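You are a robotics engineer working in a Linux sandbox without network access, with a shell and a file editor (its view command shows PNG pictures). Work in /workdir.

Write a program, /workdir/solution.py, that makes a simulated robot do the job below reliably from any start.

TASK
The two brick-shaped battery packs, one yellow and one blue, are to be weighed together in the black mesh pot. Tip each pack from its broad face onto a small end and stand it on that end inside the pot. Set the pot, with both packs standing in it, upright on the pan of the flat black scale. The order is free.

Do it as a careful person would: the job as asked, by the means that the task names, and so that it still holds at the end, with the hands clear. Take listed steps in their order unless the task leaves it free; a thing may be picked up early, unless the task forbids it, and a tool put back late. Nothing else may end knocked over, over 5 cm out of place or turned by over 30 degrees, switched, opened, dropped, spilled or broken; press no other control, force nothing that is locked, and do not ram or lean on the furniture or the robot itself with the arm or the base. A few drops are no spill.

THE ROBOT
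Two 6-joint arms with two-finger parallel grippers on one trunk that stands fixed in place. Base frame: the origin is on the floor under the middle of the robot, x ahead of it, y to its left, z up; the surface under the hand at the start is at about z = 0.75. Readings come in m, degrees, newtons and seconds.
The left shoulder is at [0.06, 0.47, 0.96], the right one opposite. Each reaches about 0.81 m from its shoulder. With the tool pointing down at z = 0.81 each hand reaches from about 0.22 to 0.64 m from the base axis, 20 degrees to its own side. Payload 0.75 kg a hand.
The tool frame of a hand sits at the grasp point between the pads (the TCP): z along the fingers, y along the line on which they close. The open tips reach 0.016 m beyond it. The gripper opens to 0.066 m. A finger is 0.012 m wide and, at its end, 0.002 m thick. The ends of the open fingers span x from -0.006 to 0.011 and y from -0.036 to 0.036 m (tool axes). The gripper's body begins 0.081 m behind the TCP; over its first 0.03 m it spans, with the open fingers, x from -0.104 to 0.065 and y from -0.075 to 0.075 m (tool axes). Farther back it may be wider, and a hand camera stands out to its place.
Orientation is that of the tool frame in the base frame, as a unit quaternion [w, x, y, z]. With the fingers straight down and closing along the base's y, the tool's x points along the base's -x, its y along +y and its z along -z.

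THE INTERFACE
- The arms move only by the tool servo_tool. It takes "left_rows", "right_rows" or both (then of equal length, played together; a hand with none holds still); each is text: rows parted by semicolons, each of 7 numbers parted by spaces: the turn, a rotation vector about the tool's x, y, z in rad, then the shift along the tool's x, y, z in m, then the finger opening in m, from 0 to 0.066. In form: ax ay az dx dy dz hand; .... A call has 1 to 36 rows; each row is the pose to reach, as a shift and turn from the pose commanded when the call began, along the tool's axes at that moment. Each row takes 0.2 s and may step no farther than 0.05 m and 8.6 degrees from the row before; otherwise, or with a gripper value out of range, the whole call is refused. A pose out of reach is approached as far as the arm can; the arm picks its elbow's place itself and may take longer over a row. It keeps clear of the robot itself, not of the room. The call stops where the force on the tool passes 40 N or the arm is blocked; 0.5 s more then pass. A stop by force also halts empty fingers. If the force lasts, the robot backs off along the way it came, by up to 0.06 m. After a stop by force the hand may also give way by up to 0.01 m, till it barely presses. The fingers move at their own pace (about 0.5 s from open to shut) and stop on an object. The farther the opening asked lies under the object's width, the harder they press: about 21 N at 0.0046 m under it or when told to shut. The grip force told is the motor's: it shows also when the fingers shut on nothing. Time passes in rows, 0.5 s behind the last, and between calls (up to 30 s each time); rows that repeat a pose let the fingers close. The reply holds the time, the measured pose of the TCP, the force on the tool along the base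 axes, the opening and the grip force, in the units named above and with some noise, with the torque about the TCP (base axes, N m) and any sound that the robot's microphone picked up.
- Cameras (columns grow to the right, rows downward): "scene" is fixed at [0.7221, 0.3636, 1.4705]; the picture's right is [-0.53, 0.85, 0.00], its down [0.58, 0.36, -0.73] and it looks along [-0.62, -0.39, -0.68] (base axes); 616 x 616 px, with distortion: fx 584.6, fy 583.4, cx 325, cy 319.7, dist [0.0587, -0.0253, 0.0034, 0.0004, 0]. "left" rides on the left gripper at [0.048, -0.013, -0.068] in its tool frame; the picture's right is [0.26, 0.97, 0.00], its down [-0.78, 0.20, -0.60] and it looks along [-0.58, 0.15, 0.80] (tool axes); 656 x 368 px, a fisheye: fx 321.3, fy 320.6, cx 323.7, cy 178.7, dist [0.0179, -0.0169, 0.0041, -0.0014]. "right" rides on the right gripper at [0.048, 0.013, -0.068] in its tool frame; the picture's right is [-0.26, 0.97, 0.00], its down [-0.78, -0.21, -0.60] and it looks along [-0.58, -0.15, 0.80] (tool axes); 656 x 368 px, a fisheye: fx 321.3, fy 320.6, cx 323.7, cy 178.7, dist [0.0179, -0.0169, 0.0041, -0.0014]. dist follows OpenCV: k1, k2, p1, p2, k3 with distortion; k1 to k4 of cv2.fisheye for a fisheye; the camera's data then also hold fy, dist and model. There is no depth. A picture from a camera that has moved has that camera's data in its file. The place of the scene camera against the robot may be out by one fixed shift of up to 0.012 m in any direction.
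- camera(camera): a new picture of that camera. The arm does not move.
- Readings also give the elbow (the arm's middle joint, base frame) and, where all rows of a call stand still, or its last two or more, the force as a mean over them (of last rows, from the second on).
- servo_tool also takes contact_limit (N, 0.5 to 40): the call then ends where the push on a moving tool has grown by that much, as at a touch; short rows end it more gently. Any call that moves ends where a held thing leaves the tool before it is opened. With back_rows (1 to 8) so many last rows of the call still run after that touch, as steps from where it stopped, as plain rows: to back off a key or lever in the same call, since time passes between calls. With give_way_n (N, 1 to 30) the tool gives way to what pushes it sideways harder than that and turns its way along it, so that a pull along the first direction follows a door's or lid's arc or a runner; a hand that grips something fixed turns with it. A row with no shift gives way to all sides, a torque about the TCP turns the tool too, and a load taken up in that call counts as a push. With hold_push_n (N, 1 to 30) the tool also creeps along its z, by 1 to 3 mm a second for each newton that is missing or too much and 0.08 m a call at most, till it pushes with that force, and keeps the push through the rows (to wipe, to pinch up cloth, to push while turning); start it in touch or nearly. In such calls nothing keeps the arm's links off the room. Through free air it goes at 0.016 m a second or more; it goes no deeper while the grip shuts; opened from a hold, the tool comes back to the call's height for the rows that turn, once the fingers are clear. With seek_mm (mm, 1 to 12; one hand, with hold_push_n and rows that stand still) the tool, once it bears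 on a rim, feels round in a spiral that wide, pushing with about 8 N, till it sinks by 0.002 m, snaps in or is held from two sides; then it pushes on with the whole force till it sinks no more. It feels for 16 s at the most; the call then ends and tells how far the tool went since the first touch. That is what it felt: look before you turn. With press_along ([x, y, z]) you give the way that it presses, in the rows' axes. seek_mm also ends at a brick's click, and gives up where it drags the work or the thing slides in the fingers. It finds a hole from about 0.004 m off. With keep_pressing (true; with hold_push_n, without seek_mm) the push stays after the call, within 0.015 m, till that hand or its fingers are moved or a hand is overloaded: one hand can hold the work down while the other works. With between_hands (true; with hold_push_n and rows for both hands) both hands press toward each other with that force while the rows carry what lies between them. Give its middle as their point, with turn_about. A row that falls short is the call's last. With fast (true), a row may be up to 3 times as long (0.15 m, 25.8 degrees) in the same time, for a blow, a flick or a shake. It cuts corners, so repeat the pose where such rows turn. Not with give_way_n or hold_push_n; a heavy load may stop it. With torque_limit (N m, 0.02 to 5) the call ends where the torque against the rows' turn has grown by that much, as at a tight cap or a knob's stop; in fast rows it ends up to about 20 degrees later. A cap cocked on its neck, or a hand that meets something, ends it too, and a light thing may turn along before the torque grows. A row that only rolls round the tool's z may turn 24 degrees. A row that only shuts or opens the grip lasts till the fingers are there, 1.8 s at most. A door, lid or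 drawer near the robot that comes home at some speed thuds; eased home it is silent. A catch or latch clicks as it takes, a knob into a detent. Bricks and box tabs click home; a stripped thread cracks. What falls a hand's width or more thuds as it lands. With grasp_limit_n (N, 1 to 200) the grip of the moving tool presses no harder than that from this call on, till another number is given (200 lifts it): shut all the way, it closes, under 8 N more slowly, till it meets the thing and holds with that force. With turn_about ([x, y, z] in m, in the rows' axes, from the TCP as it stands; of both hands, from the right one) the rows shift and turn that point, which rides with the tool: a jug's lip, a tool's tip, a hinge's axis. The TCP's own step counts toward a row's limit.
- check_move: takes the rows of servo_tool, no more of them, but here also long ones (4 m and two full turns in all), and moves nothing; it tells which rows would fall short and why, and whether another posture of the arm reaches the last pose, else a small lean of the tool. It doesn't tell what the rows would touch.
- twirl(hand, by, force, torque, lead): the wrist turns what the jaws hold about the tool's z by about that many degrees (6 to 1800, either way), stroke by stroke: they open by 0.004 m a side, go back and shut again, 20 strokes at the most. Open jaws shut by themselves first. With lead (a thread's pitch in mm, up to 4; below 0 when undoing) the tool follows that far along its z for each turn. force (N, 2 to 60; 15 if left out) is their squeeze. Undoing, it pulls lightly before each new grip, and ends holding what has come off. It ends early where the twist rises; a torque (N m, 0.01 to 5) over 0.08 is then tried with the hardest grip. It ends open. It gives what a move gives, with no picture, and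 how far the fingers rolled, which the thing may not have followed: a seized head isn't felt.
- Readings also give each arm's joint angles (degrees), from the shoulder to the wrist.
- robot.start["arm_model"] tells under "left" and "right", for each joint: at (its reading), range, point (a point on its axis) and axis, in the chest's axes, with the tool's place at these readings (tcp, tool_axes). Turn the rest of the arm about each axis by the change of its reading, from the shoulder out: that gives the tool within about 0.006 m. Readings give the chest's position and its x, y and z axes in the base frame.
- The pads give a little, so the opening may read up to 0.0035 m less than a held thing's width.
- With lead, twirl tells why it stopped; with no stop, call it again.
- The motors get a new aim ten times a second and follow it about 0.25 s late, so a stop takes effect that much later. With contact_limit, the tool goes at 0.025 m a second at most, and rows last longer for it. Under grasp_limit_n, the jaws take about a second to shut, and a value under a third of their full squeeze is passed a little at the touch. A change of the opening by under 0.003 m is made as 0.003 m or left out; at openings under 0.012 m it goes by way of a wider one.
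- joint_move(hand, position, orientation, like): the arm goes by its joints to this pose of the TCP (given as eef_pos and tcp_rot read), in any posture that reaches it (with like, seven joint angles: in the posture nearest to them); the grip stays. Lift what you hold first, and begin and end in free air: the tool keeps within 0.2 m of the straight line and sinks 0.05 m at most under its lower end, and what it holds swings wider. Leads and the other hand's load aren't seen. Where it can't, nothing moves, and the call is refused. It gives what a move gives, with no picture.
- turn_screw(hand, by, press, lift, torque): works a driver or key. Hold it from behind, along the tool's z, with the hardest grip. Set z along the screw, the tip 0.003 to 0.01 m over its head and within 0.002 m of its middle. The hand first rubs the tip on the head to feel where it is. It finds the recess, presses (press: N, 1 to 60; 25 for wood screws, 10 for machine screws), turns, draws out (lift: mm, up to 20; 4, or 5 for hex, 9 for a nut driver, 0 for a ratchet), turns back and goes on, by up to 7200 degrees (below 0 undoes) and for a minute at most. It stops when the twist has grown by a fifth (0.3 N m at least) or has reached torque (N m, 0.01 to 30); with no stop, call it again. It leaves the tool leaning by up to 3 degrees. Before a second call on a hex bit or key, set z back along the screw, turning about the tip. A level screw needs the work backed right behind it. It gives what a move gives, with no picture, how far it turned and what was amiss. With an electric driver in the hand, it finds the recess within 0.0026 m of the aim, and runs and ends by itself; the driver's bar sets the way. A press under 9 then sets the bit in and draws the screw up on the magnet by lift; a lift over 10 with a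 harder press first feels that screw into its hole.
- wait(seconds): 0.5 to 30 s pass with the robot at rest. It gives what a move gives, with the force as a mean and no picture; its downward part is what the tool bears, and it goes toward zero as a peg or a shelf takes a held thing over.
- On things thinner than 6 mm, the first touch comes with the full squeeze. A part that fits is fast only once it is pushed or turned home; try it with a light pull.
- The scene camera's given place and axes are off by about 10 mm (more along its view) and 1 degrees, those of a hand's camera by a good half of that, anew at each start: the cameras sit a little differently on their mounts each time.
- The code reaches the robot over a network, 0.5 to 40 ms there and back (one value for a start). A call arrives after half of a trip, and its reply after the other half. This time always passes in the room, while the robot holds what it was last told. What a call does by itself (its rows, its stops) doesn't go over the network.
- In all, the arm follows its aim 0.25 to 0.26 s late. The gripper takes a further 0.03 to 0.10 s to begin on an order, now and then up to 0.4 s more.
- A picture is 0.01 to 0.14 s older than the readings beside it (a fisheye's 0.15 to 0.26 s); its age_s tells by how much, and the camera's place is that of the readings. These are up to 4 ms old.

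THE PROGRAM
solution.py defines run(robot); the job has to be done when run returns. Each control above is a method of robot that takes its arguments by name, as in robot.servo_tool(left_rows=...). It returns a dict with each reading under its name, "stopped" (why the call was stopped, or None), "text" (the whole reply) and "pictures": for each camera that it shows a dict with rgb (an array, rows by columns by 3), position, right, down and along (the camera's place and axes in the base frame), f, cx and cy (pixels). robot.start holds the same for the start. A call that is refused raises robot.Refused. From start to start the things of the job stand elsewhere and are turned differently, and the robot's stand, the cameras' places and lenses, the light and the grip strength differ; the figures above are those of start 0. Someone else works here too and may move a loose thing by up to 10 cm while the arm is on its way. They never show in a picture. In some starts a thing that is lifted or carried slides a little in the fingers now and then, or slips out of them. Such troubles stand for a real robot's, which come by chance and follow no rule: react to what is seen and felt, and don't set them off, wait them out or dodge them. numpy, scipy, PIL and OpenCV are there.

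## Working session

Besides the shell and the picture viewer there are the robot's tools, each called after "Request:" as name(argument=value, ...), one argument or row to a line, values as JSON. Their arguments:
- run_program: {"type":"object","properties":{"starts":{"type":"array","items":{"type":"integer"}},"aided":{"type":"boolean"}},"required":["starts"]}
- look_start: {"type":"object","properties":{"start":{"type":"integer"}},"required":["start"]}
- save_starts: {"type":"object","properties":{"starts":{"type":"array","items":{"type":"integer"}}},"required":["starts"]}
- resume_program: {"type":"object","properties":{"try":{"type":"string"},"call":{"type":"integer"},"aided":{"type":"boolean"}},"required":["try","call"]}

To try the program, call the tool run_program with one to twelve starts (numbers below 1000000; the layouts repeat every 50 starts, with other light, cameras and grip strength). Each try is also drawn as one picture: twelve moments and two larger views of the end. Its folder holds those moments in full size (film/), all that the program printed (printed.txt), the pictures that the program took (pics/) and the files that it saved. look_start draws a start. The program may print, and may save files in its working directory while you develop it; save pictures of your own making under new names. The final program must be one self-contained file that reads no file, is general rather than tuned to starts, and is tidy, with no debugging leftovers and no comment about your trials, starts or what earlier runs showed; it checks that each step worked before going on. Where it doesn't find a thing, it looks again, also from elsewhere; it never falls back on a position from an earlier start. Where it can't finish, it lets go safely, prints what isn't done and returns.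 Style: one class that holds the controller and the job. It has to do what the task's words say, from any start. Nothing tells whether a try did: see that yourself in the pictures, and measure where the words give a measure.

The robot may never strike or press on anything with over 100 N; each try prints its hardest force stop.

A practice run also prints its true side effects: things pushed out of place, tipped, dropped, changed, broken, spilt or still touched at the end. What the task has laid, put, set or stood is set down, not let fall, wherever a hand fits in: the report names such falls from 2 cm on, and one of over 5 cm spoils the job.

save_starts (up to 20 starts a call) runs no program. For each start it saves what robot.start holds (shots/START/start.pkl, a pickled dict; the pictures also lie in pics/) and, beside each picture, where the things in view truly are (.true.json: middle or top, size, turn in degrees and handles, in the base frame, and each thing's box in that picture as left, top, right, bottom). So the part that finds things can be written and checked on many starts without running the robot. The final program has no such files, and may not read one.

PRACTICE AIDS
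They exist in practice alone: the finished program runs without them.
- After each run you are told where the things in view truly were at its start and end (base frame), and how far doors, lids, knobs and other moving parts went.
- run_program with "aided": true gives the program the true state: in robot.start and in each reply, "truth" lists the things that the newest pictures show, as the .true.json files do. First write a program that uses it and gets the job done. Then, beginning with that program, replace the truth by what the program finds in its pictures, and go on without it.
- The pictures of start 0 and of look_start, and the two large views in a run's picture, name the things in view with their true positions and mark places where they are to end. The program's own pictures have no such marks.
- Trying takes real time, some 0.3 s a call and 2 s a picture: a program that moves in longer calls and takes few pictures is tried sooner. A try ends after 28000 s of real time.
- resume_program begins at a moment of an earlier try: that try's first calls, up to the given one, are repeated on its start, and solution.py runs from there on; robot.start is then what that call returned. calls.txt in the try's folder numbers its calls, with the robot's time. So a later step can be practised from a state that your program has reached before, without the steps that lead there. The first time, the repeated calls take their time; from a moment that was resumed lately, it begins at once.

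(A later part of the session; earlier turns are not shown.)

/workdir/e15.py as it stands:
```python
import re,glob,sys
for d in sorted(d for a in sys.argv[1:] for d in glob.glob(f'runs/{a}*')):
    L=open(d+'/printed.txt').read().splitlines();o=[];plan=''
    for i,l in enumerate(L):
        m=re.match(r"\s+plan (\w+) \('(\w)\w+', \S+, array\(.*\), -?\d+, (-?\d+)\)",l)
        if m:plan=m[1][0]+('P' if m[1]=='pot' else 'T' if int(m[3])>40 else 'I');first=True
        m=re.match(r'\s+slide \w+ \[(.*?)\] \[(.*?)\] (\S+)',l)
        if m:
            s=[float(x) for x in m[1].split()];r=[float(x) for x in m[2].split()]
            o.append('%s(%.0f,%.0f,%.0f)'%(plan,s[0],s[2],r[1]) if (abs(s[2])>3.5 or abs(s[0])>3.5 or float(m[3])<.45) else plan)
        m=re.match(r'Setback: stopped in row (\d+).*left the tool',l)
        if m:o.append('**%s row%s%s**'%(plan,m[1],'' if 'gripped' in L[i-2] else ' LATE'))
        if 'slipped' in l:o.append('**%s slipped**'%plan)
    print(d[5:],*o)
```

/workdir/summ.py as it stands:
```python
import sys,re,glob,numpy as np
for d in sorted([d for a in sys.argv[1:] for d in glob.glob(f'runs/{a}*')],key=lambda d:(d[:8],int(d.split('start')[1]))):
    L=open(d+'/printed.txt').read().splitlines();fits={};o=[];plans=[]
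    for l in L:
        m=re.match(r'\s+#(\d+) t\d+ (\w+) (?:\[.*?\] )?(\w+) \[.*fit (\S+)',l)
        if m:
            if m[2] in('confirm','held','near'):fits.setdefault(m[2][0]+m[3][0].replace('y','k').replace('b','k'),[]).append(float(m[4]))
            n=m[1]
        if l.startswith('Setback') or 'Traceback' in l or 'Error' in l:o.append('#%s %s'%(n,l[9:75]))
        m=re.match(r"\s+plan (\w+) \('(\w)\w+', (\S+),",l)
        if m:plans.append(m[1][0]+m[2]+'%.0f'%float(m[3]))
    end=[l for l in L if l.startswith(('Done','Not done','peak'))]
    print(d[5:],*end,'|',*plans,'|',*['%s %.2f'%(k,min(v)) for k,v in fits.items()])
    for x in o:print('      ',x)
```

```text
truly, at the start (base frame, m): yellow battery pack middle [0.462, -0.42, 0.76], turned -138.0 degrees; pen pot top [0.329, 0.064, 0.754], turned -97.0 degrees; blue battery pack middle [0.252, 0.164, 0.76], turned -36.0 degrees; pen pot middle [0.329, 0.064, 0.799], turned -97.0 degrees; parts scale pan top [0.368, -0.17, 0.768], turned -90.0 degrees; brushless motor middle [0.512, 0.069, 0.762], turned -25.0 degrees; brushless motor middle [0.499, 0.118, 0.762], turned -70.0 degrees; parts scale tare button middle [0.264, -0.225, 0.769], slid to -0.0 (shut 0.0, open 0.002); parts scale middle [0.35, -0.17, 0.759], turned -90.0 degrees; orange propeller middle [0.505, -0.025, 0.753], turned -62.0 degrees; brushless motor middle [0.531, 0.024, 0.762], turned -170.0 degrees; brushless motor middle [0.549, 0.116, 0.762], turned 60.0 degrees; orange propeller middle [0.523, -0.073, 0.753], turned 13.0 degrees; usb stick middle [0.593, -0.055, 0.754], turned -75.0 degrees; steel parts dish middle [0.638, 0.05, 0.771], turned -90.0 degrees; insulating tape middle [0.632, 0.225, 0.759], turned -90.0 degrees
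truly, at the end (base frame, m): yellow battery pack middle [0.384, -0.175, 0.807], turned -175.0 degrees; pen pot top [0.371, -0.165, 0.772], turned -114.0 degrees; blue battery pack middle [0.357, -0.153, 0.807], turned 5.0 degrees; pen pot middle [0.371, -0.165, 0.817], turned -114.0 degrees; parts scale pan top [0.368, -0.17, 0.768], turned -90.0 degrees; parts scale tare button middle [0.264, -0.225, 0.769], slid to -0.0 (shut 0.0, open 0.002); parts scale middle [0.35, -0.17, 0.759], turned -90.0 degrees
truly, parts that move: parts scale tare button slides from 0 (shut) to 2 (open) mm: -0 at the start, -0 to -0 on the way, -0 at the end; keypad enter key slides from 0 (shut) to 1 (open) mm: -0 at the start, -0 to -0 on the way, -0 at the end; keypad point key slides from 0 (shut) to 1 (open) mm: -0 at the start, -0 to -0 on the way, -0 at the end; mouse menu button slides from 0 (shut) to 1 (open) mm: -0 at the start, -0 to -0 on the way, -0 at the end; mouse main button slides from 0 (shut) to 1 (open) mm: -0 at the start, -0 to -0 on the way, -0 at the end; throttle dial turns from 0 (shut) to 180 (open) degrees: 0 at the start, 0 to 0 on the way, 0 at the end; printer door turns from 0 (shut) to 115 (open) degrees: 0 at the start, 0 to 0 on the way, 0 at the end; keypad zero key slides from 0 (shut) to 1 (open) mm: -0 at the start, -0 to -0 on the way, -0 at the end
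                                                                                                                                                                                                                                                                                                                                                                                                                                                                                                                                                                                                                                                                                                                                                                                                                                                                                                                                                                                                                                                                                                                                                                                                                                                                                                                                                                                                                                                                                                                                                                                                                                                                                                                                                                                                                                                                                                                                                                                                                                                                                                                                                                                                                                                                                                                                                                                                                                                                                                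                                                                                                  .

start 84: the program ran to its end; ended at 483 s after 238 calls; force stops 0; side effects: none; picture: runs/030_start84/film.png
truly, at the start (base frame, m): yellow battery pack middle [0.316, -0.291, 0.76], turned -59.0 degrees; pen pot top [0.277, 0.175, 0.754], turned 15.0 degrees; blue battery pack middle [0.247, 0.385, 0.76], turned -23.0 degrees; pen pot middle [0.277, 0.175, 0.799], turned 15.0 degrees; parts scale pan top [0.368, -0.07, 0.768], turned -90.0 degrees; brushless motor middle [0.499, 0.218, 0.762], turned -70.0 degrees; parts scale middle [0.35, -0.07, 0.759], turned -90.0 degrees; brushless motor middle [0.549, 0.216, 0.762], turned 60.0 degrees; parts scale tare button middle [0.264, -0.125, 0.769], slid to -0.0 (shut 0.0, open 0.002); wireless mouse middle [0.614, 0.407, 0.765], turned -87.0 degrees; brushless motor middle [0.512, 0.169, 0.762], turned -25.0 degrees; insulating tape middle [0.632, 0.325, 0.759], turned -90.0 degrees; keypad enter key middle [0.584, 0.451, 0.756], slid to -0.0 (shut 0.0, open 0.001); mouse menu button middle [0.641, 0.397, 0.767], slid to -0.0 (shut 0.0, open 0.001); keypad point key middle [0.574, 0.469, 0.755], slid to -0.0 (shut 0.0, open 0.001); mouse main button middle [0.639, 0.421, 0.768], slid to -0.0 (shut 0.0, open 0.001)
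truly, at the end (base frame, m): yellow battery pack middle [0.385, -0.075, 0.807], turned 46.0 degrees; pen pot top [0.373, -0.062, 0.772], turned -63.0 degrees; blue battery pack middle [0.359, -0.052, 0.807], turned 46.0 degrees; pen pot middle [0.373, -0.062, 0.817], turned -63.0 degrees; parts scale pan top [0.368, -0.07, 0.768], turned -90.0 degrees; drone frame middle [0.365, 0.737, 0.78], turned -90.0 degrees; parts scale tare button middle [0.264, -0.125, 0.769], slid to -0.0 (shut 0.0, open 0.002); brushless motor middle [0.499, 0.218, 0.762], turned -70.0 degrees; keypad enter key middle [0.584, 0.451, 0.756], slid to -0.0 (shut 0.0, open 0.001); wireless mouse middle [0.614, 0.407, 0.765], turned -87.0 degrees; brushless motor middle [0.512, 0.169, 0.762], turned -25.0 degrees; brushless motor middle [0.549, 0.216, 0.762], turned 60.0 degrees; mouse menu button middle [0.641, 0.397, 0.767], slid to -0.0 (shut 0.0, open 0.001); parts scale middle [0.35, -0.07, 0.759], turned -90.0 degrees; insulating tape middle [0.632, 0.325, 0.759], turned -90.0 degrees; printer door middle [0.695, -0.572, 0.915], turned to 0.0 degrees (shut 0.0, open 115.0)
truly, parts that move: parts scale tare button slides from 0 (shut) to 2 (open) mm: -0 at the start, -0 to -0 on the way, -0 at the end; keypad enter key slides from 0 (shut) to 1 (open) mm: -0 at the start, -0 to -0 on the way, -0 at the end; mouse menu button slides from 0 (shut) to 1 (open) mm: -0 at the start, -0 to -0 on the way, -0 at the end; keypad point key slides from 0 (shut) to 1 (open) mm: -0 at the start, -0 to -0 on the way, -0 at the end; mouse main button slides from 0 (shut) to 1 (open) mm: -0 at the start, -0 to -0 on the way, -0 at the end; printer door turns from 0 (shut) to 115 (open) degrees: 0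 at the start, 0 to 0 on the way, 0 at the end; throttle dial turns from 0 (shut) to 180 (open) degrees: 0 at the start, 0 to 0 on the way, 0 at the end; alcohol spray trigger turns from 0 (shut) to 20 (open) degrees: -0 at the start, -0 to -0 on the way, -0 at the end
                                                                                                                                                                                                                                                                                                                                                                                                                                                                                                                                                                                                                                                                                                                                                                                                                                                                                                                                                                                                                                                                                                                                                                                                                                                                                                                                                                                                                                                                                                                                                                                                                                                                                                                                                                                                                                                                                                                                                                                                                                                                                                                                                                                                                  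                                                                                                                                                                                                                                                                                                                                                                                .

start 85: the program ran to its end; ended at 435 s after 218 calls; force stops 0; side effects: none; picture: runs/030_start85/film.png
truly, at the start (base frame, m): yellow battery pack middle [0.358, -0.357, 0.76], turned -152.0 degrees; pen pot top [0.282, 0.139, 0.754], turned -161.0 degrees; blue battery pack middle [0.327, 0.276, 0.76], turned 118.0 degrees; pen pot middle [0.282, 0.139, 0.799], turned -161.0 degrees; parts scale pan top [0.368, -0.07, 0.768], turned -90.0 degrees; parts scale tare button middle [0.264, -0.125, 0.769], slid to -0.0 (shut 0.0, open 0.002); parts scale middle [0.35, -0.07, 0.759], turned -90.0 degrees; brushless motor middle [0.499, 0.218, 0.762], turned -70.0 degrees; brushless motor middle [0.512, 0.169, 0.762], turned -25.0 degrees; brushless motor middle [0.549, 0.216, 0.762], turned 60.0 degrees; brushless motor middle [0.531, 0.124, 0.762], turned -170.0 degrees; orange propeller middle [0.505, 0.075, 0.753], turned -62.0 degrees; orange propeller middle [0.523, 0.027, 0.753], turned 13.0 degrees; steel parts dish middle [0.638, 0.15, 0.771], turned -90.0 degrees; usb stick middle [0.593, 0.045, 0.754], turned -75.0 degrees; insulating tape middle [0.632, 0.325, 0.759], turned -90.0 degrees
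truly, at the end (base frame, m): yellow battery pack middle [0.38, -0.073, 0.807], turned 47.0 degrees; pen pot top [0.366, -0.064, 0.772], turned 117.0 degrees; blue battery pack middle [0.352, -0.054, 0.807], turned 47.0 degrees; pen pot middle [0.366, -0.064, 0.817], turned 117.0 degrees; parts scale pan top [0.368, -0.07, 0.768], turned -90.0 degrees; parts scale tare button middle [0.264, -0.125, 0.769], slid to -0.0 (shut 0.0, open 0.002); brushless motor middle [0.499, 0.218, 0.762], turned -70.0 degrees; brushless motor middle [0.512, 0.169, 0.762], turned -25.0 degrees; brushless motor middle [0.549, 0.216, 0.762], turned 60.0 degrees; parts scale middle [0.35, -0.07, 0.759], turned -90.0 degrees; pliers middle [0.583, -0.678, 0.758], turned -22.0 degrees; printer door middle [0.695, -0.572, 0.915], turned to 0.0 degrees (shut 0.0, open 115.0)
truly, parts that move: parts scale tare button slides from 0 (shut) to 2 (open) mm: -0 at the start, -0 to -0 on the way, -0 at the end; printer door turns from 0 (shut) to 115 (open) degrees: 0 at the start, 0 to 0 on the way, 0 at the end; throttle dial turns from 0 (shut) to 180 (open) degrees: 0 at the start, 0 to 0 on the way, 0 at the end; print head slides from 0 (shut) to 190 (open) mm: 0 at the start, 0 to 0 on the way, 0 at the end; alcohol spray trigger turns from 0 (shut) to 20 (open) degrees: -0 at the start, -0 to -0 on the way, -0 at the end; charger start button slides from 0 (shut) to 2 (open) mm: -0 at the start, -0 to -0 on the way, -0 at the end; keypad point key slides from 0 (shut) to 1 (open) mm: -0 at the start, -0 to -0 on the way, -0 at the end; keypad enter key slides from 0 (shut) to 1 (open) mm: -0 at the start, -0 to -0 on the way, -0 at the end
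                                                                                                                                                                                                                                                                                                                                                                                                                                                                                                                                                                                                                                                                                                                                                                                                                                                                                                                                                                                                                                                                                                                                                                                                                                                                                                                                                                                                                                                                                                                                                                                                                                                                                                                                                                                                                                                                                                                                                                                                                                                                                                                                                                                                                                                                                                                                                                                                                                                                                                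                                                                                                  .

start 86: the program ran to its end; ended at 423 s after 211 calls; force stops 0; side effects: none; picture: runs/030_start86/film.png
truly, at the start (base frame, m): yellow battery pack middle [0.284, -0.385, 0.76], turned 43.0 degrees; pen pot top [0.356, 0.009, 0.754], turned -48.0 degrees; blue battery pack middle [0.349, 0.135, 0.76], turned -84.0 degrees; pen pot middle [0.356, 0.009, 0.799], turned -48.0 degrees; parts scale pan top [0.368, -0.17, 0.768], turned -90.0 degrees; parts scale tare button middle [0.264, -0.225, 0.769], slid to -0.0 (shut 0.0, open 0.002); parts scale middle [0.35, -0.17, 0.759], turned -90.0 degrees; throttle dial middle [0.682, -0.276, 0.787], turned to 0.0 degrees (shut 0.0, open 180.0); brushless motor middle [0.512, 0.069, 0.762], turned -25.0 degrees; orange propeller middle [0.505, -0.025, 0.753], turned -62.0 degrees; brushless motor middle [0.498, 0.118, 0.762], turned -70.0 degrees; brushless motor middle [0.531, 0.024, 0.762], turned -170.0 degrees; orange propeller middle [0.523, -0.073, 0.753], turned 13.0 degrees; brushless motor middle [0.549, 0.116, 0.762], turned 60.0 degrees; printer door middle [0.695, -0.672, 0.915], turned to 0.0 degrees (shut 0.0, open 115.0); usb stick middle [0.593, -0.055, 0.754], turned -75.0 degrees
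truly, at the end (base frame, m): yellow battery pack middle [0.386, -0.178, 0.807], turned 35.0 degrees; pen pot top [0.371, -0.167, 0.772], turned -76.0 degrees; blue battery pack middle [0.359, -0.154, 0.807], turned 35.0 degrees; pen pot middle [0.371, -0.167, 0.817], turned -76.0 degrees; parts scale pan top [0.368, -0.17, 0.768], turned -90.0 degrees; parts scale tare button middle [0.264, -0.225, 0.769], slid to -0.0 (shut 0.0, open 0.002); parts scale middle [0.35, -0.17, 0.759], turned -90.0 degrees; brushless motor middle [0.498, 0.118, 0.762], turned -70.0 degrees
truly, parts that move: parts scale tare button slides from 0 (shut) to 2 (open) mm: -0 at the start, -0 to -0 on the way, -0 at the end; throttle dial turns from 0 (shut) to 180 (open) degrees: 0 at the start, 0 to 0 on the way, 0 at the end; printer door turns from 0 (shut) to 115 (open) degrees: 0 at the start, 0 to 0 on the way, 0 at the end; mouse menu button slides from 0 (shut) to 1 (open) mm: -0 at the start, -0 to -0 on the way, -0 at the end; mouse main button slides from 0 (shut) to 1 (open) mm: -0 at the start, -0 to -0 on the way, -0 at the end; keypad enter key slides from 0 (shut) to 1 (open) mm: -0 at the start, -0 to -0 on the way, -0 at the end; keypad point key slides from 0 (shut) to 1 (open) mm: -0 at the start, -0 to -0 on the way, -0 at the end; keypad zero key slides from 0 (shut) to 1 (open) mm: -0 at the start, -0 to -0 on the way, -0 at the end
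                                                                                                                                                                                                                                                                                                                                                                                                                                                                                                                                                                                                                                                                                                                                                                                                                                                                                                                                                                                                                                                                                                                                                                                                                                                                                                                                                                                                                                                                                                                                                                                                                                                                                                                                                                                                                                                                                                                                                                                                                                                                                                                                                                                                                                                                                                                                                                                                                                                                                                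                                                                                                  .

start 87: the program ran to its end; ended at 399 s after 197 calls; force stops 0; side effects: none; picture: runs/030_start87/film.png
truly, at the start (base frame, m): yellow battery pack middle [0.382, -0.278, 0.76], turned -21.0 degrees; pen pot top [0.354, 0.238, 0.754], turned 85.0 degrees; blue battery pack middle [0.438, 0.332, 0.76], turned 70.0 degrees; pen pot middle [0.354, 0.238, 0.799], turned 85.0 degrees; parts scale pan top [0.368, -0.07, 0.768], turned -90.0 degrees; parts scale middle [0.35, -0.07, 0.759], turned -90.0 degrees; parts scale tare button middle [0.264, -0.125, 0.769], slid to -0.0 (shut 0.0, open 0.002); orange propeller middle [0.523, 0.027, 0.753], turned 13.0 degrees; orange propeller middle [0.505, 0.075, 0.753], turned -62.0 degrees; brushless motor middle [0.499, 0.218, 0.762], turned -70.0 degrees; brushless motor middle [0.512, 0.169, 0.762], turned -25.0 degrees; brushless motor middle [0.531, 0.124, 0.762], turned -170.0 degrees; usb stick middle [0.593, 0.045, 0.754], turned -75.0 degrees; brushless motor middle [0.549, 0.216, 0.762], turned 60.0 degrees; throttle dial middle [0.682, -0.176, 0.787], turned to 0.0 degrees (shut 0.0, open 180.0); alcohol spray trigger middle [0.754, 0.035, 0.93], turned to -0.0 degrees (shut 0.0, open 20.0)
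truly, at the end (base frame, m): yellow battery pack middle [0.383, -0.077, 0.807], turned 118.0 degrees; pen pot top [0.369, -0.068, 0.772], turned 10.0 degrees; blue battery pack middle [0.356, -0.057, 0.807], turned -62.0 degrees; pen pot middle [0.369, -0.068, 0.817], turned 10.0 degrees; parts scale pan top [0.368, -0.07, 0.768], turned -90.0 degrees; vented cover middle [0.369, 0.72, 0.796], turned -90.0 degrees; drone frame middle [0.365, 0.737, 0.78], turned -90.0 degrees; keypad point key middle [0.574, 0.469, 0.755], slid to -0.0 (shut 0.0, open 0.001); parts scale tare button middle [0.264, -0.125, 0.769], slid to -0.0 (shut 0.0, open 0.002); keypad zero key middle [0.573, 0.497, 0.755], slid to -0.0 (shut 0.0, open 0.001); brushless motor middle [0.499, 0.218, 0.762], turned -70.0 degrees; keypad enter key middle [0.584, 0.451, 0.756], slid to -0.0 (shut 0.0, open 0.001); wireless mouse middle [0.614, 0.407, 0.765], turned -87.0 degrees; brushless motor middle [0.512, 0.169, 0.762], turned -25.0 degrees; brushless motor middle [0.549, 0.216, 0.762], turned 60.0 degrees; pliers middle [0.583, -0.678, 0.758], turned -22.0 degrees
truly, parts that move: parts scale tare button slides from 0 (shut) to 2 (open) mm: -0 at the start, -0 to -0 on the way, -0 at the end; throttle dial turns from 0 (shut) to 180 (open) degrees: 0 at the start, 0 to 0 on the way, 0 at the end; alcohol spray trigger turns from 0 (shut) to 20 (open) degrees: -0 at the start, -0 to -0 on the way, -0 at the end; printer door turns from 0 (shut) to 115 (open) degrees: 0 at the start, 0 to 0 on the way, 0 at the end; keypad point key slides from 0 (shut) to 1 (open) mm: -0 at the start, -0 to -0 on the way, -0 at the end; keypad enter key slides from 0 (shut) to 1 (open) mm: -0 at the start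, -0 to -0 on the way, -0 at the end; keypad zero key slides from 0 (shut) to 1 (open) mm: -0 at the start, -0 to -0 on the way, -0 at the end; keypad three key slides from 0 (shut) to 1 (open) mm: -0 at the start, -0 to -0 on the way, -0 at the end
                                                                                                                                                                                                                                                                                                                                                                                                                                                                                                                                                                                                                                                                                                                                                                                                                                                                                                                                                                                                                                                                                                                                                                                                                                                                                                                                                                                                                                                                                                                                                                                                                                                                                                                                                                                                                                                                                                                                                                                                                                                                                                                                                                                                                                      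                                                                                                                                                                                                                                                                                                                                                            .

start 88: the program ran to its end; ended at 403 s after 199 calls; force stops 0; side effects: none; picture: runs/030_start88/film.png
truly, at the start (base frame, m): yellow battery pack middle [0.319, -0.432, 0.76], turned -136.0 degrees; pen pot top [0.324, 0.025, 0.754], turned 7.0 degrees; blue battery pack middle [0.415, 0.329, 0.76], turned 38.0 degrees; pen pot middle [0.324, 0.025, 0.799], turned 7.0 degrees; parts scale pan top [0.368, -0.17, 0.768], turned -90.0 degrees; brushless motor middle [0.499, 0.118, 0.762], turned -70.0 degrees; brushless motor middle [0.512, 0.069, 0.762], turned -25.0 degrees; brushless motor middle [0.549, 0.116, 0.762], turned 60.0 degrees; brushless motor middle [0.531, 0.024, 0.762], turned -170.0 degrees; orange propeller middle [0.505, -0.025, 0.753], turned -62.0 degrees; orange propeller middle [0.523, -0.073, 0.753], turned 13.0 degrees; parts scale tare button middle [0.264, -0.225, 0.769], slid to -0.0 (shut 0.0, open 0.002); parts scale middle [0.35, -0.17, 0.759], turned -90.0 degrees; steel parts dish middle [0.638, 0.05, 0.771], turned -90.0 degrees; insulating tape middle [0.632, 0.225, 0.759], turned -90.0 degrees; usb stick middle [0.593, -0.055, 0.754], turned -75.0 degrees
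truly, at the end (base frame, m): yellow battery pack middle [0.361, -0.154, 0.807], turned -73.0 degrees; pen pot top [0.374, -0.167, 0.772], turned -7.0 degrees; blue battery pack middle [0.386, -0.18, 0.807], turned -73.0 degrees; pen pot middle [0.374, -0.167, 0.817], turned -7.0 degrees; parts scale pan top [0.368, -0.17, 0.768], turned -90.0 degrees; vented cover middle [0.369, 0.62, 0.796], turned -90.0 degrees; drone frame middle [0.365, 0.637, 0.78], turned -90.0 degrees; parts scale tare button middle [0.264, -0.225, 0.769], slid to -0.0 (shut 0.0, open 0.002); parts scale middle [0.35, -0.17, 0.759], turned -90.0 degrees; down arrow key middle [0.571, 0.45, 0.755], slid to -0.0 (shut 0.0, open 0.001); left arrow key middle [0.57, 0.468, 0.755], slid to -0.0 (shut 0.0, open 0.001); right arrow key middle [0.572, 0.431, 0.755], slid to -0.0 (shut 0.0, open 0.001); right control key middle [0.569, 0.498, 0.755], slid to -0.0 (shut 0.0, open 0.001); keypad zero key middle [0.573, 0.397, 0.755], slid to -0.0 (shut 0.0, open 0.001); menu key middle [0.568, 0.523, 0.755], slid to -0.0 (shut 0.0, open 0.001); keypad point key middle [0.574, 0.369, 0.755], slid to -0.0 (shut 0.0, open 0.001)
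truly, parts that move: parts scale tare button slides from 0 (shut) to 2 (open) mm: -0 at the start, -0 to -0 on the way, -0 at the end; keypad enter key slides from 0 (shut) to 1 (open) mm: -0 at the start, -0 to -0 on the way, -0 at the end; keypad point key slides from 0 (shut) to 1 (open) mm: -0 at the start, -0 to -0 on the way, -0 at the end; mouse menu button slides from 0 (shut) to 1 (open) mm: -0 at the start, -0 to -0 on the way, -0 at the end; throttle dial turns from 0 (shut) to 180 (open) degrees: 0 at the start, 0 to 0 on the way, 0 at the end; printer door turns from 0 (shut) to 115 (open) degrees: 0 at the start, 0 to 0 on the way, 0 at the end; keypad zero key slides from 0 (shut) to 1 (open) mm: -0 at the start, -0 to -0 on the way, -0 at the end; right arrow key slides from 0 (shut) to 1 (open) mm: -0 at the start, -0 to -0 on the way, -0 at the end
                                                                                                                                                                                                                                                                                                                                                                                                                                                                                                                                                                                                                                                                                                                                                                                                                                                                                                                                                                                                                                                                                                                                                                                                                                                                                                                                                                                                                                                                                                                                                                              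                                                                                                                                                                                                                                                                                                                                                                                                                                                                                                                                                                                                                                                                                                                                                                                                                                                                                                                                                                                                                    .

start 89: the program ran to its end; ended at 400 s after 194 calls; force stops 0; side effects: none; picture: runs/030_start89/film.png
truly, at the start (base frame, m): yellow battery pack middle [0.339, -0.312, 0.76], turned 1.0 degrees; pen pot top [0.361, 0.09, 0.754], turned 100.0 degrees; blue battery pack middle [0.431, 0.349, 0.76], turned -73.0 degrees; pen pot middle [0.361, 0.09, 0.799], turned 100.0 degrees; parts scale pan top [0.368, -0.12, 0.768], turned -90.0 degrees; parts scale middle [0.35, -0.12, 0.759], turned -90.0 degrees; parts scale tare button middle [0.264, -0.175, 0.769], slid to -0.0 (shut 0.0, open 0.002); brushless motor middle [0.498, 0.168, 0.762], turned -70.0 degrees; brushless motor middle [0.512, 0.119, 0.762], turned -25.0 degrees; orange propeller middle [0.505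, 0.025, 0.753], turned -62.0 degrees; brushless motor middle [0.531, 0.074, 0.762], turned -170.0 degrees; brushless motor middle [0.549, 0.166, 0.762], turned 60.0 degrees; orange propeller middle [0.523, -0.023, 0.753], turned 13.0 degrees; usb stick middle [0.593, -0.005, 0.754], turned -75.0 degrees; steel parts dish middle [0.638, 0.1, 0.771], turned -90.0 degrees; insulating tape middle [0.632, 0.275, 0.759], turned -90.0 degrees
truly, at the end (base frame, m): yellow battery pack middle [0.384, -0.128, 0.807], turned 154.0 degrees; pen pot top [0.368, -0.118, 0.772], turned 49.0 degrees; blue battery pack middle [0.354, -0.106, 0.807], turned 154.0 degrees; pen pot middle [0.368, -0.118, 0.817], turned 49.0 degrees; parts scale pan top [0.368, -0.12, 0.768], turned -90.0 degrees; vented cover middle [0.369, 0.671, 0.796], turned -90.0 degrees; drone frame middle [0.365, 0.687, 0.78], turned -90.0 degrees; parts scale tare button middle [0.264, -0.175, 0.769], slid to -0.0 (shut 0.0, open 0.002); keypad zero key middle [0.573, 0.447, 0.755], slid to -0.0 (shut 0.0, open 0.001); keypad point key middle [0.574, 0.42, 0.755], slid to -0.0 (shut 0.0, open 0.001); right arrow key middle [0.572, 0.481, 0.755], slid to -0.0 (shut 0.0, open 0.001); down arrow key middle [0.571, 0.5, 0.755], slid to -0.0 (shut 0.0, open 0.001); left arrow key middle [0.57, 0.518, 0.755], slid to -0.0 (shut 0.0, open 0.001); keypad enter key middle [0.584, 0.401, 0.756], slid to -0.0 (shut 0.0, open 0.001); right control key middle [0.569, 0.548, 0.755], slid to -0.0 (shut 0.0, open 0.001); parts scale middle [0.35, -0.12, 0.759], turned -90.0 degrees
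truly, parts that move: parts scale tare button slides from 0 (shut) to 2 (open) mm: -0 at the start, -0 to -0 on the way, -0 at the end; keypad enter key slides from 0 (shut) to 1 (open) mm: -0 at the start, -0 to -0 on the way, -0 at the end; mouse menu button slides from 0 (shut) to 1 (open) mm: -0 at the start, -0 to -0 on the way, -0 at the end; mouse main button slides from 0 (shut) to 1 (open) mm: -0 at the start, -0 to -0 on the way, -0 at the end; throttle dial turns from 0 (shut) to 180 (open) degrees: 0 at the start, 0 to 0 on the way, 0 at the end; printer door turns from 0 (shut) to 115 (open) degrees: 0 at the start, 0 to 0 on the way, 0 at the end; alcohol spray trigger turns from 0 (shut) to 20 (open) degrees: -0 at the start, -0 to -0 on the way, -0 at the end; keypad point key slides from 0 (shut) to 1 (open) mm: -0 at the start, -0 to -0 on the way, -0 at the end
                                                                                                                                                                                                                                                                                                                                                                                                                                                                                                                                                                                                                                                                                                                                                                                                                                                                                                                                                                                                                                                                                                                                                                                                                                                                                                                                                                                                                                                                                                                                                                 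                                                                                                                                                                                                                                                                                                                                                                                                                                                                                                                                                                                                                                                                                                                                                                                                                                                                                                                                                                                                                                 .

start 180: the program ran to its end; ended at 563 s after 267 calls; force stops 0; side effects: none; picture: runs/030_start180/film.png
truly, at the start (base frame, m): yellow battery pack middle [0.58, -0.26, 0.76], turned 52.0 degrees; blue battery pack middle [0.38, 0.278, 0.76], turned 92.0 degrees; pen pot middle [0.551, 0.225, 0.799], turned -25.0 degrees; parts scale pan top [0.518, -0.07, 0.768], turned -90.0 degrees; parts scale tare button middle [0.414, -0.125, 0.769], slid to -0.0 (shut 0.0, open 0.002); parts scale middle [0.5, -0.07, 0.759], turned -90.0 degrees; brushless motor middle [0.649, 0.218, 0.762], turned -70.0 degrees; brushless motor middle [0.662, 0.169, 0.762], turned -25.0 degrees; orange propeller middle [0.655, 0.075, 0.753], turned -62.0 degrees; brushless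 motor middle [0.699, 0.216, 0.762], turned 60.0 degrees; brushless motor middle [0.681, 0.124, 0.762], turned -170.0 degrees; orange propeller middle [0.673, 0.027, 0.753], turned 13.0 degrees
truly, at the end (base frame, m): yellow battery pack middle [0.532, -0.071, 0.807], turned -157.0 degrees; pen pot top [0.51, -0.07, 0.772], turned -75.0 degrees; blue battery pack middle [0.503, -0.069, 0.807], turned -156.0 degrees; pen pot middle [0.51, -0.07, 0.817], turned -75.0 degrees; parts scale pan top [0.518, -0.07, 0.768], turned -90.0 degrees; parts scale tare button middle [0.414, -0.125, 0.769], slid to -0.0 (shut 0.0, open 0.002); vented cover middle [0.519, 0.72, 0.796], turned -90.0 degrees; drone frame middle [0.515, 0.737, 0.78], turned -90.0 degrees
truly, parts that move: parts scale tare button slides from 0 (shut) to 2 (open) mm: -0 at the start, -0 to -0 on the way, -0 at the end; printer door turns from 0 (shut) to 115 (open) degrees: 0 at the start, 0 to 0 on the way, 0 at the end; throttle dial turns from 0 (shut) to 180 (open) degrees: 0 at the start, 0 to 0 on the way, 0 at the end; keypad point key slides from 0 (shut) to 1 (open) mm: -0 at the start, -0 to -0 on the way, -0 at the end; keypad zero key slides from 0 (shut) to 1 (open) mm: -0 at the start, -0 to -0 on the way, -0 at the end; keypad three key slides from 0 (shut) to 1 (open) mm: -0 at the start, -0 to -0 on the way, -0 at the end; keypad enter key slides from 0 (shut) to 1 (open) mm: -0 at the start, -0 to -0 on the way, -0 at the end; right arrow key slides from 0 (shut) to 1 (open) mm: -0 at the start, -0 to -0 on the way, -0 at the end
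                                                                                                                                                                                                                                                                                                                                                                                                                                                                                                                                                                                                                                                                                                                                                                                                                                                                                                                                                                                                                                                                                                                                                                                                                                                                                                                                                                                                                                                                                                                                                                                                                                                                                                                                                                                                                                                                                                                                                                                                                                                                                                                                                                                                                                                                                                                                                                                                                                                                                                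                                                                                                  .

start 64: the program ran to its end; ended at 450 s after 213 calls; force stops 0; side effects: none; picture: runs/030_start64/film.png
truly, at the start (base frame, m): yellow battery pack middle [0.298, -0.255, 0.76], turned 57.0 degrees; blue battery pack middle [0.276, 0.231, 0.76], turned -160.0 degrees; pen pot middle [0.456, 0.163, 0.799], turned 89.0 degrees; parts scale pan top [0.418, -0.07, 0.768], turned -90.0 degrees; brushless motor middle [0.549, 0.218, 0.762], turned -70.0 degrees; brushless motor middle [0.562, 0.169, 0.762], turned -25.0 degrees; parts scale tare button middle [0.314, -0.125, 0.769], slid to -0.0 (shut 0.0, open 0.002); brushless motor middle [0.599, 0.216, 0.762], turned 60.0 degrees; parts scale middle [0.4, -0.07, 0.759], turned -90.0 degrees; brushless motor middle [0.581, 0.124, 0.762], turned -170.0 degrees; orange propeller middle [0.555, 0.075, 0.753], turned -62.0 degrees; orange propeller middle [0.573, 0.027, 0.753], turned 13.0 degrees; usb stick middle [0.643, 0.045, 0.754], turned -75.0 degrees; steel parts dish middle [0.688, 0.15, 0.771], turned -90.0 degrees; insulating tape middle [0.682, 0.325, 0.759], turned -90.0 degrees; wireless mouse middle [0.664, 0.407, 0.765], turned -87.0 degrees
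truly, at the end (base frame, m): yellow battery pack middle [0.434, -0.08, 0.807], turned 122.0 degrees; pen pot top [0.422, -0.067, 0.772], turned 14.0 degrees; blue battery pack middle [0.41, -0.054, 0.807], turned -58.0 degrees; pen pot middle [0.422, -0.067, 0.817], turned 14.0 degrees; parts scale pan top [0.418, -0.07, 0.768], turned -90.0 degrees; parts scale tare button middle [0.314, -0.125, 0.769], slid to -0.0 (shut 0.0, open 0.002); brushless motor middle [0.549, 0.218, 0.762], turned -70.0 degrees; brushless motor middle [0.562, 0.169, 0.762], turned -25.0 degrees
truly, parts that move: parts scale tare button slides from 0 (shut) to 2 (open) mm: -0 at the start, -0 to -0 on the way, -0 at the end; printer door turns from 0 (shut) to 115 (open) degrees: 0 at the start, 0 to 0 on the way, 0 at the end; throttle dial turns from 0 (shut) to 180 (open) degrees: 0 at the start, 0 to 0 on the way, 0 at the end; alcohol spray trigger turns from 0 (shut) to 20 (open) degrees: -0 at the start, -0 to -0 on the way, -0 at the end; keypad point key slides from 0 (shut) to 1 (open) mm: -0 at the start, -0 to -0 on the way, -0 at the end; keypad enter key slides from 0 (shut) to 1 (open) mm: -0 at the start, -0 to -0 on the way, -0 at the end; keypad zero key slides from 0 (shut) to 1 (open) mm: -0 at the start, -0 to -0 on the way, -0 at the end; keypad three key slides from 0 (shut) to 1 (open) mm: -0 at the start, -0 to -0 on the way, -0 at the end
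                                                                                                                                                                                                                                                                                                                                                                                                                                                                                                                                                                                                                                                                                                                                                                                                                                                                                                                                                                                                                                                                                                                                                                                                                                                                                                                                                                                                                                                                                                                                                                                                                                                                                                                                                                                                                                                                                                                                                                                                                                                                                                                                                                                                                                                                                                                                                                                                                                                                                                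                                                                                                  .

start 103: the program ran to its end; ended at 396 s after 195 calls; force stops 0; side effects: none; picture: runs/030_start103/film.png
truly, at the start (base frame, m): yellow battery pack middle [0.479, -0.293, 0.76], turned -115.0 degrees; pen pot top [0.412, 0.107, 0.754], turned 176.0 degrees; blue battery pack middle [0.305, 0.344, 0.76], turned -66.0 degrees; pen pot middle [0.412, 0.107, 0.799], turned 176.0 degrees; parts scale pan top [0.418, -0.12, 0.768], turned -90.0 degrees; parts scale middle [0.4, -0.12, 0.759], turned -90.0 degrees; parts scale tare button middle [0.314, -0.175, 0.769], slid to -0.0 (shut 0.0, open 0.002); orange propeller middle [0.573, -0.023, 0.753], turned 13.0 degrees; orange propeller middle [0.555, 0.025, 0.753], turned -62.0 degrees; brushless motor middle [0.548, 0.168, 0.762], turned -70.0 degrees; brushless motor middle [0.562, 0.119, 0.762], turned -25.0 degrees; usb stick middle [0.643, -0.005, 0.754], turned -75.0 degrees; brushless motor middle [0.599, 0.166, 0.762], turned 60.0 degrees; brushless motor middle [0.581, 0.074, 0.762], turned -170.0 degrees; throttle dial middle [0.732, -0.226, 0.787], turned to 0.0 degrees (shut 0.0, open 180.0); insulating tape middle [0.682, 0.275, 0.759], turned -90.0 degrees
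truly, at the end (base frame, m): yellow battery pack middle [0.404, -0.104, 0.807], turned 48.0 degrees; pen pot top [0.417, -0.117, 0.772], turned 118.0 degrees; blue battery pack middle [0.431, -0.128, 0.807], turned -132.0 degrees; pen pot middle [0.417, -0.117, 0.817], turned 118.0 degrees; parts scale pan top [0.418, -0.12, 0.768], turned -90.0 degrees; parts scale tare button middle [0.314, -0.175, 0.769], slid to -0.0 (shut 0.0, open 0.002); drone frame middle [0.415, 0.687, 0.78], turned -90.0 degrees; parts scale middle [0.4, -0.12, 0.759], turned -90.0 degrees; brushless motor middle [0.548, 0.168, 0.762], turned -70.0 degrees; wireless mouse middle [0.664, 0.357, 0.765], turned -87.0 degrees
truly, parts that move: parts scale tare button slides from 0 (shut) to 2 (open) mm: -0 at the start, -0 to -0 on the way, -0 at the end; throttle dial turns from 0 (shut) to 180 (open) degrees: 0 at the start, 0 to 0 on the way, 0 at the end; keypad enter key slides from 0 (shut) to 1 (open) mm: -0 at the start, -0 to -0 on the way, -0 at the end; mouse menu button slides from 0 (shut) to 1 (open) mm: -0 at the start, -0 to -0 on the way, -0 at the end; printer door turns from 0 (shut) to 115 (open) degrees: 0 at the start, 0 to 0 on the way, 0 at the end; keypad point key slides from 0 (shut) to 1 (open) mm: -0 at the start, -0 to -0 on the way, -0 at the end; keypad zero key slides from 0 (shut) to 1 (open) mm: -0 at the start, -0 to -0 on the way, -0 at the end; right arrow key slides from 0 (shut) to 1 (open) mm: -0 at the start, -0 to -0 on the way, -0 at the end
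                                                                                                                                                                                                                                                                                                                                                                                                                                                                                                                                                                                                                                                                                                                                                                                                                                                                                                                                                                                                                                                                                                                                                                                                                                                                                                                                                                                                                                                                                                                                                                                                                                                                                                                                                                                                                                                                                                                                                                                                                                                                                                                                                                                                                                                                                                                                                                                                                                                                                                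                                                                                                  .
```

```bash
cd /workdir && ls && wc -l src/*.py solution.py && cat build.py && python summ.py 030 | head -150
```

```text
a1.py
a2.py
ba.py
body.py
build.py
c1.py
c2.py
c3.py
c4.py
c5.py
c6.py
c7.py
camlib.py
d1.py
d2.py
d3.py
d4.py
d5.py
devlib.py
e1.py
e10.py
e11.py
e12.py
e13.py
e14.pkl
e14.py
e15.py
e16.py
e17.py
e18.py
e19.py
e2.py
e20.pkl
e20.py
e3.py
e4.py
e5.py
e6.py
e7.py
e8.py
e9.py
ed.py
f1.py
f2.py
f3.py
f4.py
f5.py
f6.py
f7.py
final_v1.py
fing.py
fing2.py
fit1.py
g1.py
kin.py
lib.py
m.png
m0.png
m1.png
m_blue.png
m_yellow.png
mont.py
o1.txt
o2.txt
p1.py
p2.py
p3.py
p30.py
p31.py
p32.py
p33.py
p34.py
p4.py
pics
runs
shots
sim.py
sim2.py
sim3.py
solution.py
src
src_bak_ctx3
src_bak_ctx4
src_v1
start0
stops.py
summ.py
t1.py
tbase.py
   138 src/cal.py
   106 src/cam.py
    42 src/dev.py
    42 src/dev0.py
   254 src/find.py
   247 src/geo.py
   798 src/job.py
  1585 solution.py
  3212 total
import sys
s=''.join(open(f'/workdir/src/{f}.py').read() for f in 'geo cam cal find job'.split())
if 'final' in sys.argv:s=''.join(l for l in s.splitlines(True) if not l.rstrip().endswith('# dev'))
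else:s+=open('/workdir/src/dev.py').read().replace("    print('.'*3000)\n","")
open('/workdir/solution.py','w').write(s);compile(s,'s','exec')
030_start64 Done. peak MB 370 | pl3 pl3 bl4 br3 yr2 yr2 | cp 0.34 hp 0.55 cs 0.57 ck 0.58 hk 0.57
       #93 a pose is out of reach
030_start81 Done. peak MB 372 | pr1 pr0 bl2 bl3 br0 yr1 yr0 | cp 0.28 hp 0.58 cs 0.37 ck 0.57 hk 0.65
       #136 stopped in row 6 (left hand): the held thing left the tool; the co
030_start82 Done. peak MB 373 | pr1 bl5 br0 yr2 yr0 | cp 0.62 hp 0.61 cs 0.52 ck 0.55 hk 0.58
030_start83 Done. peak MB 369 | pr1 pr0 bl1 bl1 br0 yr1 yr1 | cp 0.17 hp 0.71 cs 0.73 ck 0.64 hk 0.60
       #88 the pot isn't where it was
       #117 stopped in row 8 (left hand): the held thing left the tool; the co
030_start84 Done. peak MB 374 | pl2 pl2 bl3 br1 br3 br3 yr1 yr0 | cp 0.39 hp 0.59 cs 0.66 ck 0.56 hk 0.55
       #89 the pot has been moved
       #138 stopped in row 6 (right hand): the held thing left the tool; the c
       #158 the blue hangs badly in the fingers
       #158 stopped in row 4 (right hand): the held thing left the tool; the c
030_start85 Done. peak MB 372 | pl2 bl3 br1 br1 yr1 yr0 | cp 0.61 hp 0.54 cs 0.63 ck 0.60 hk 0.60
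       #129 stopped in row 8 (right hand): the held thing left the tool; the c
030_start86 Done. peak MB 373 | pr0 pr1 bl1 br0 yr2 yr0 yr0 | cp 0.28 hp 0.64 cs 0.76 ck 0.63 hk 0.60
       #86 the pot has been moved
       #176 stopped in row 7 (right hand): the held thing left the tool; the c
030_start87 Done. peak MB 367 | pl2 bl3 br2 yr1 yr0 | cp 0.59 hp 0.56 cs 0.59 ck 0.52 hk 0.64
030_start88 Done. peak MB 367 | pr0 bl2 br0 yr2 yr0 | cp 0.58 hp 0.67 cs 0.43 ck 0.57 hk 0.63
030_start89 Done. peak MB 361 | pr2 bl3 br0 yr1 yr0 | cp 0.65 hp 0.60 cs 0.46 ck 0.60 hk 0.65
030_start103 Done. peak MB 368 | pr4 bl2 br0 yr1 yr0 | cp 0.62 hp 0.55 cs 0.45 ck 0.53 hk 0.60
030_start180 Done. peak MB 384 | pl9 pr5 bl4 br1 yr1 yr1 yr1 pr1 | cp 0.53 hp 0.47 ck 0.34 hk 0.58 cs 0.39
```

```bash
cd /workdir && python e15.py 030 | head -80
```

```text
030_start103 pP(-4,2,-1) pP bT bT bI bI yT yT yI yI
030_start180 pP pP pP(-6,10,3) pP bT bT bI bI yI yI yT yT yI yI pP(-6,9,3) pP
030_start64 pP pP(-4,3,-0) pP bT bT bI bI yT yT yI yI
030_start81 pP pP pP pP **bT row6** bT bT(4,3,0) bI bI yT yT yI yI
030_start82 pP pP bT bT bI bI yT yT yI yI
030_start83 pP pP **bT row8** bT bT bI bI yT yT yI yI
030_start84 pP pP bT bT(-2,7,-4) **bI row6** bI(-2,4,0) bI(-2,4,0) **bI row4 LATE** bI bI yT yT yI yI
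030_start85 pP pP bT bT **bI row8** bI bI yT yT yI yI
030_start86 pP(-1,8,-2) pP bT bT bI bI(-1,4,0) yT yT **yI row7** yI yI
030_start87 pP pP bT bT bI bI yT yT yI yI
030_start88 pP pP bT bT bI bI yT yT(3,4,-3) yI yI
030_start89 pP pP bT bT bI bI yT yT yI yI
```

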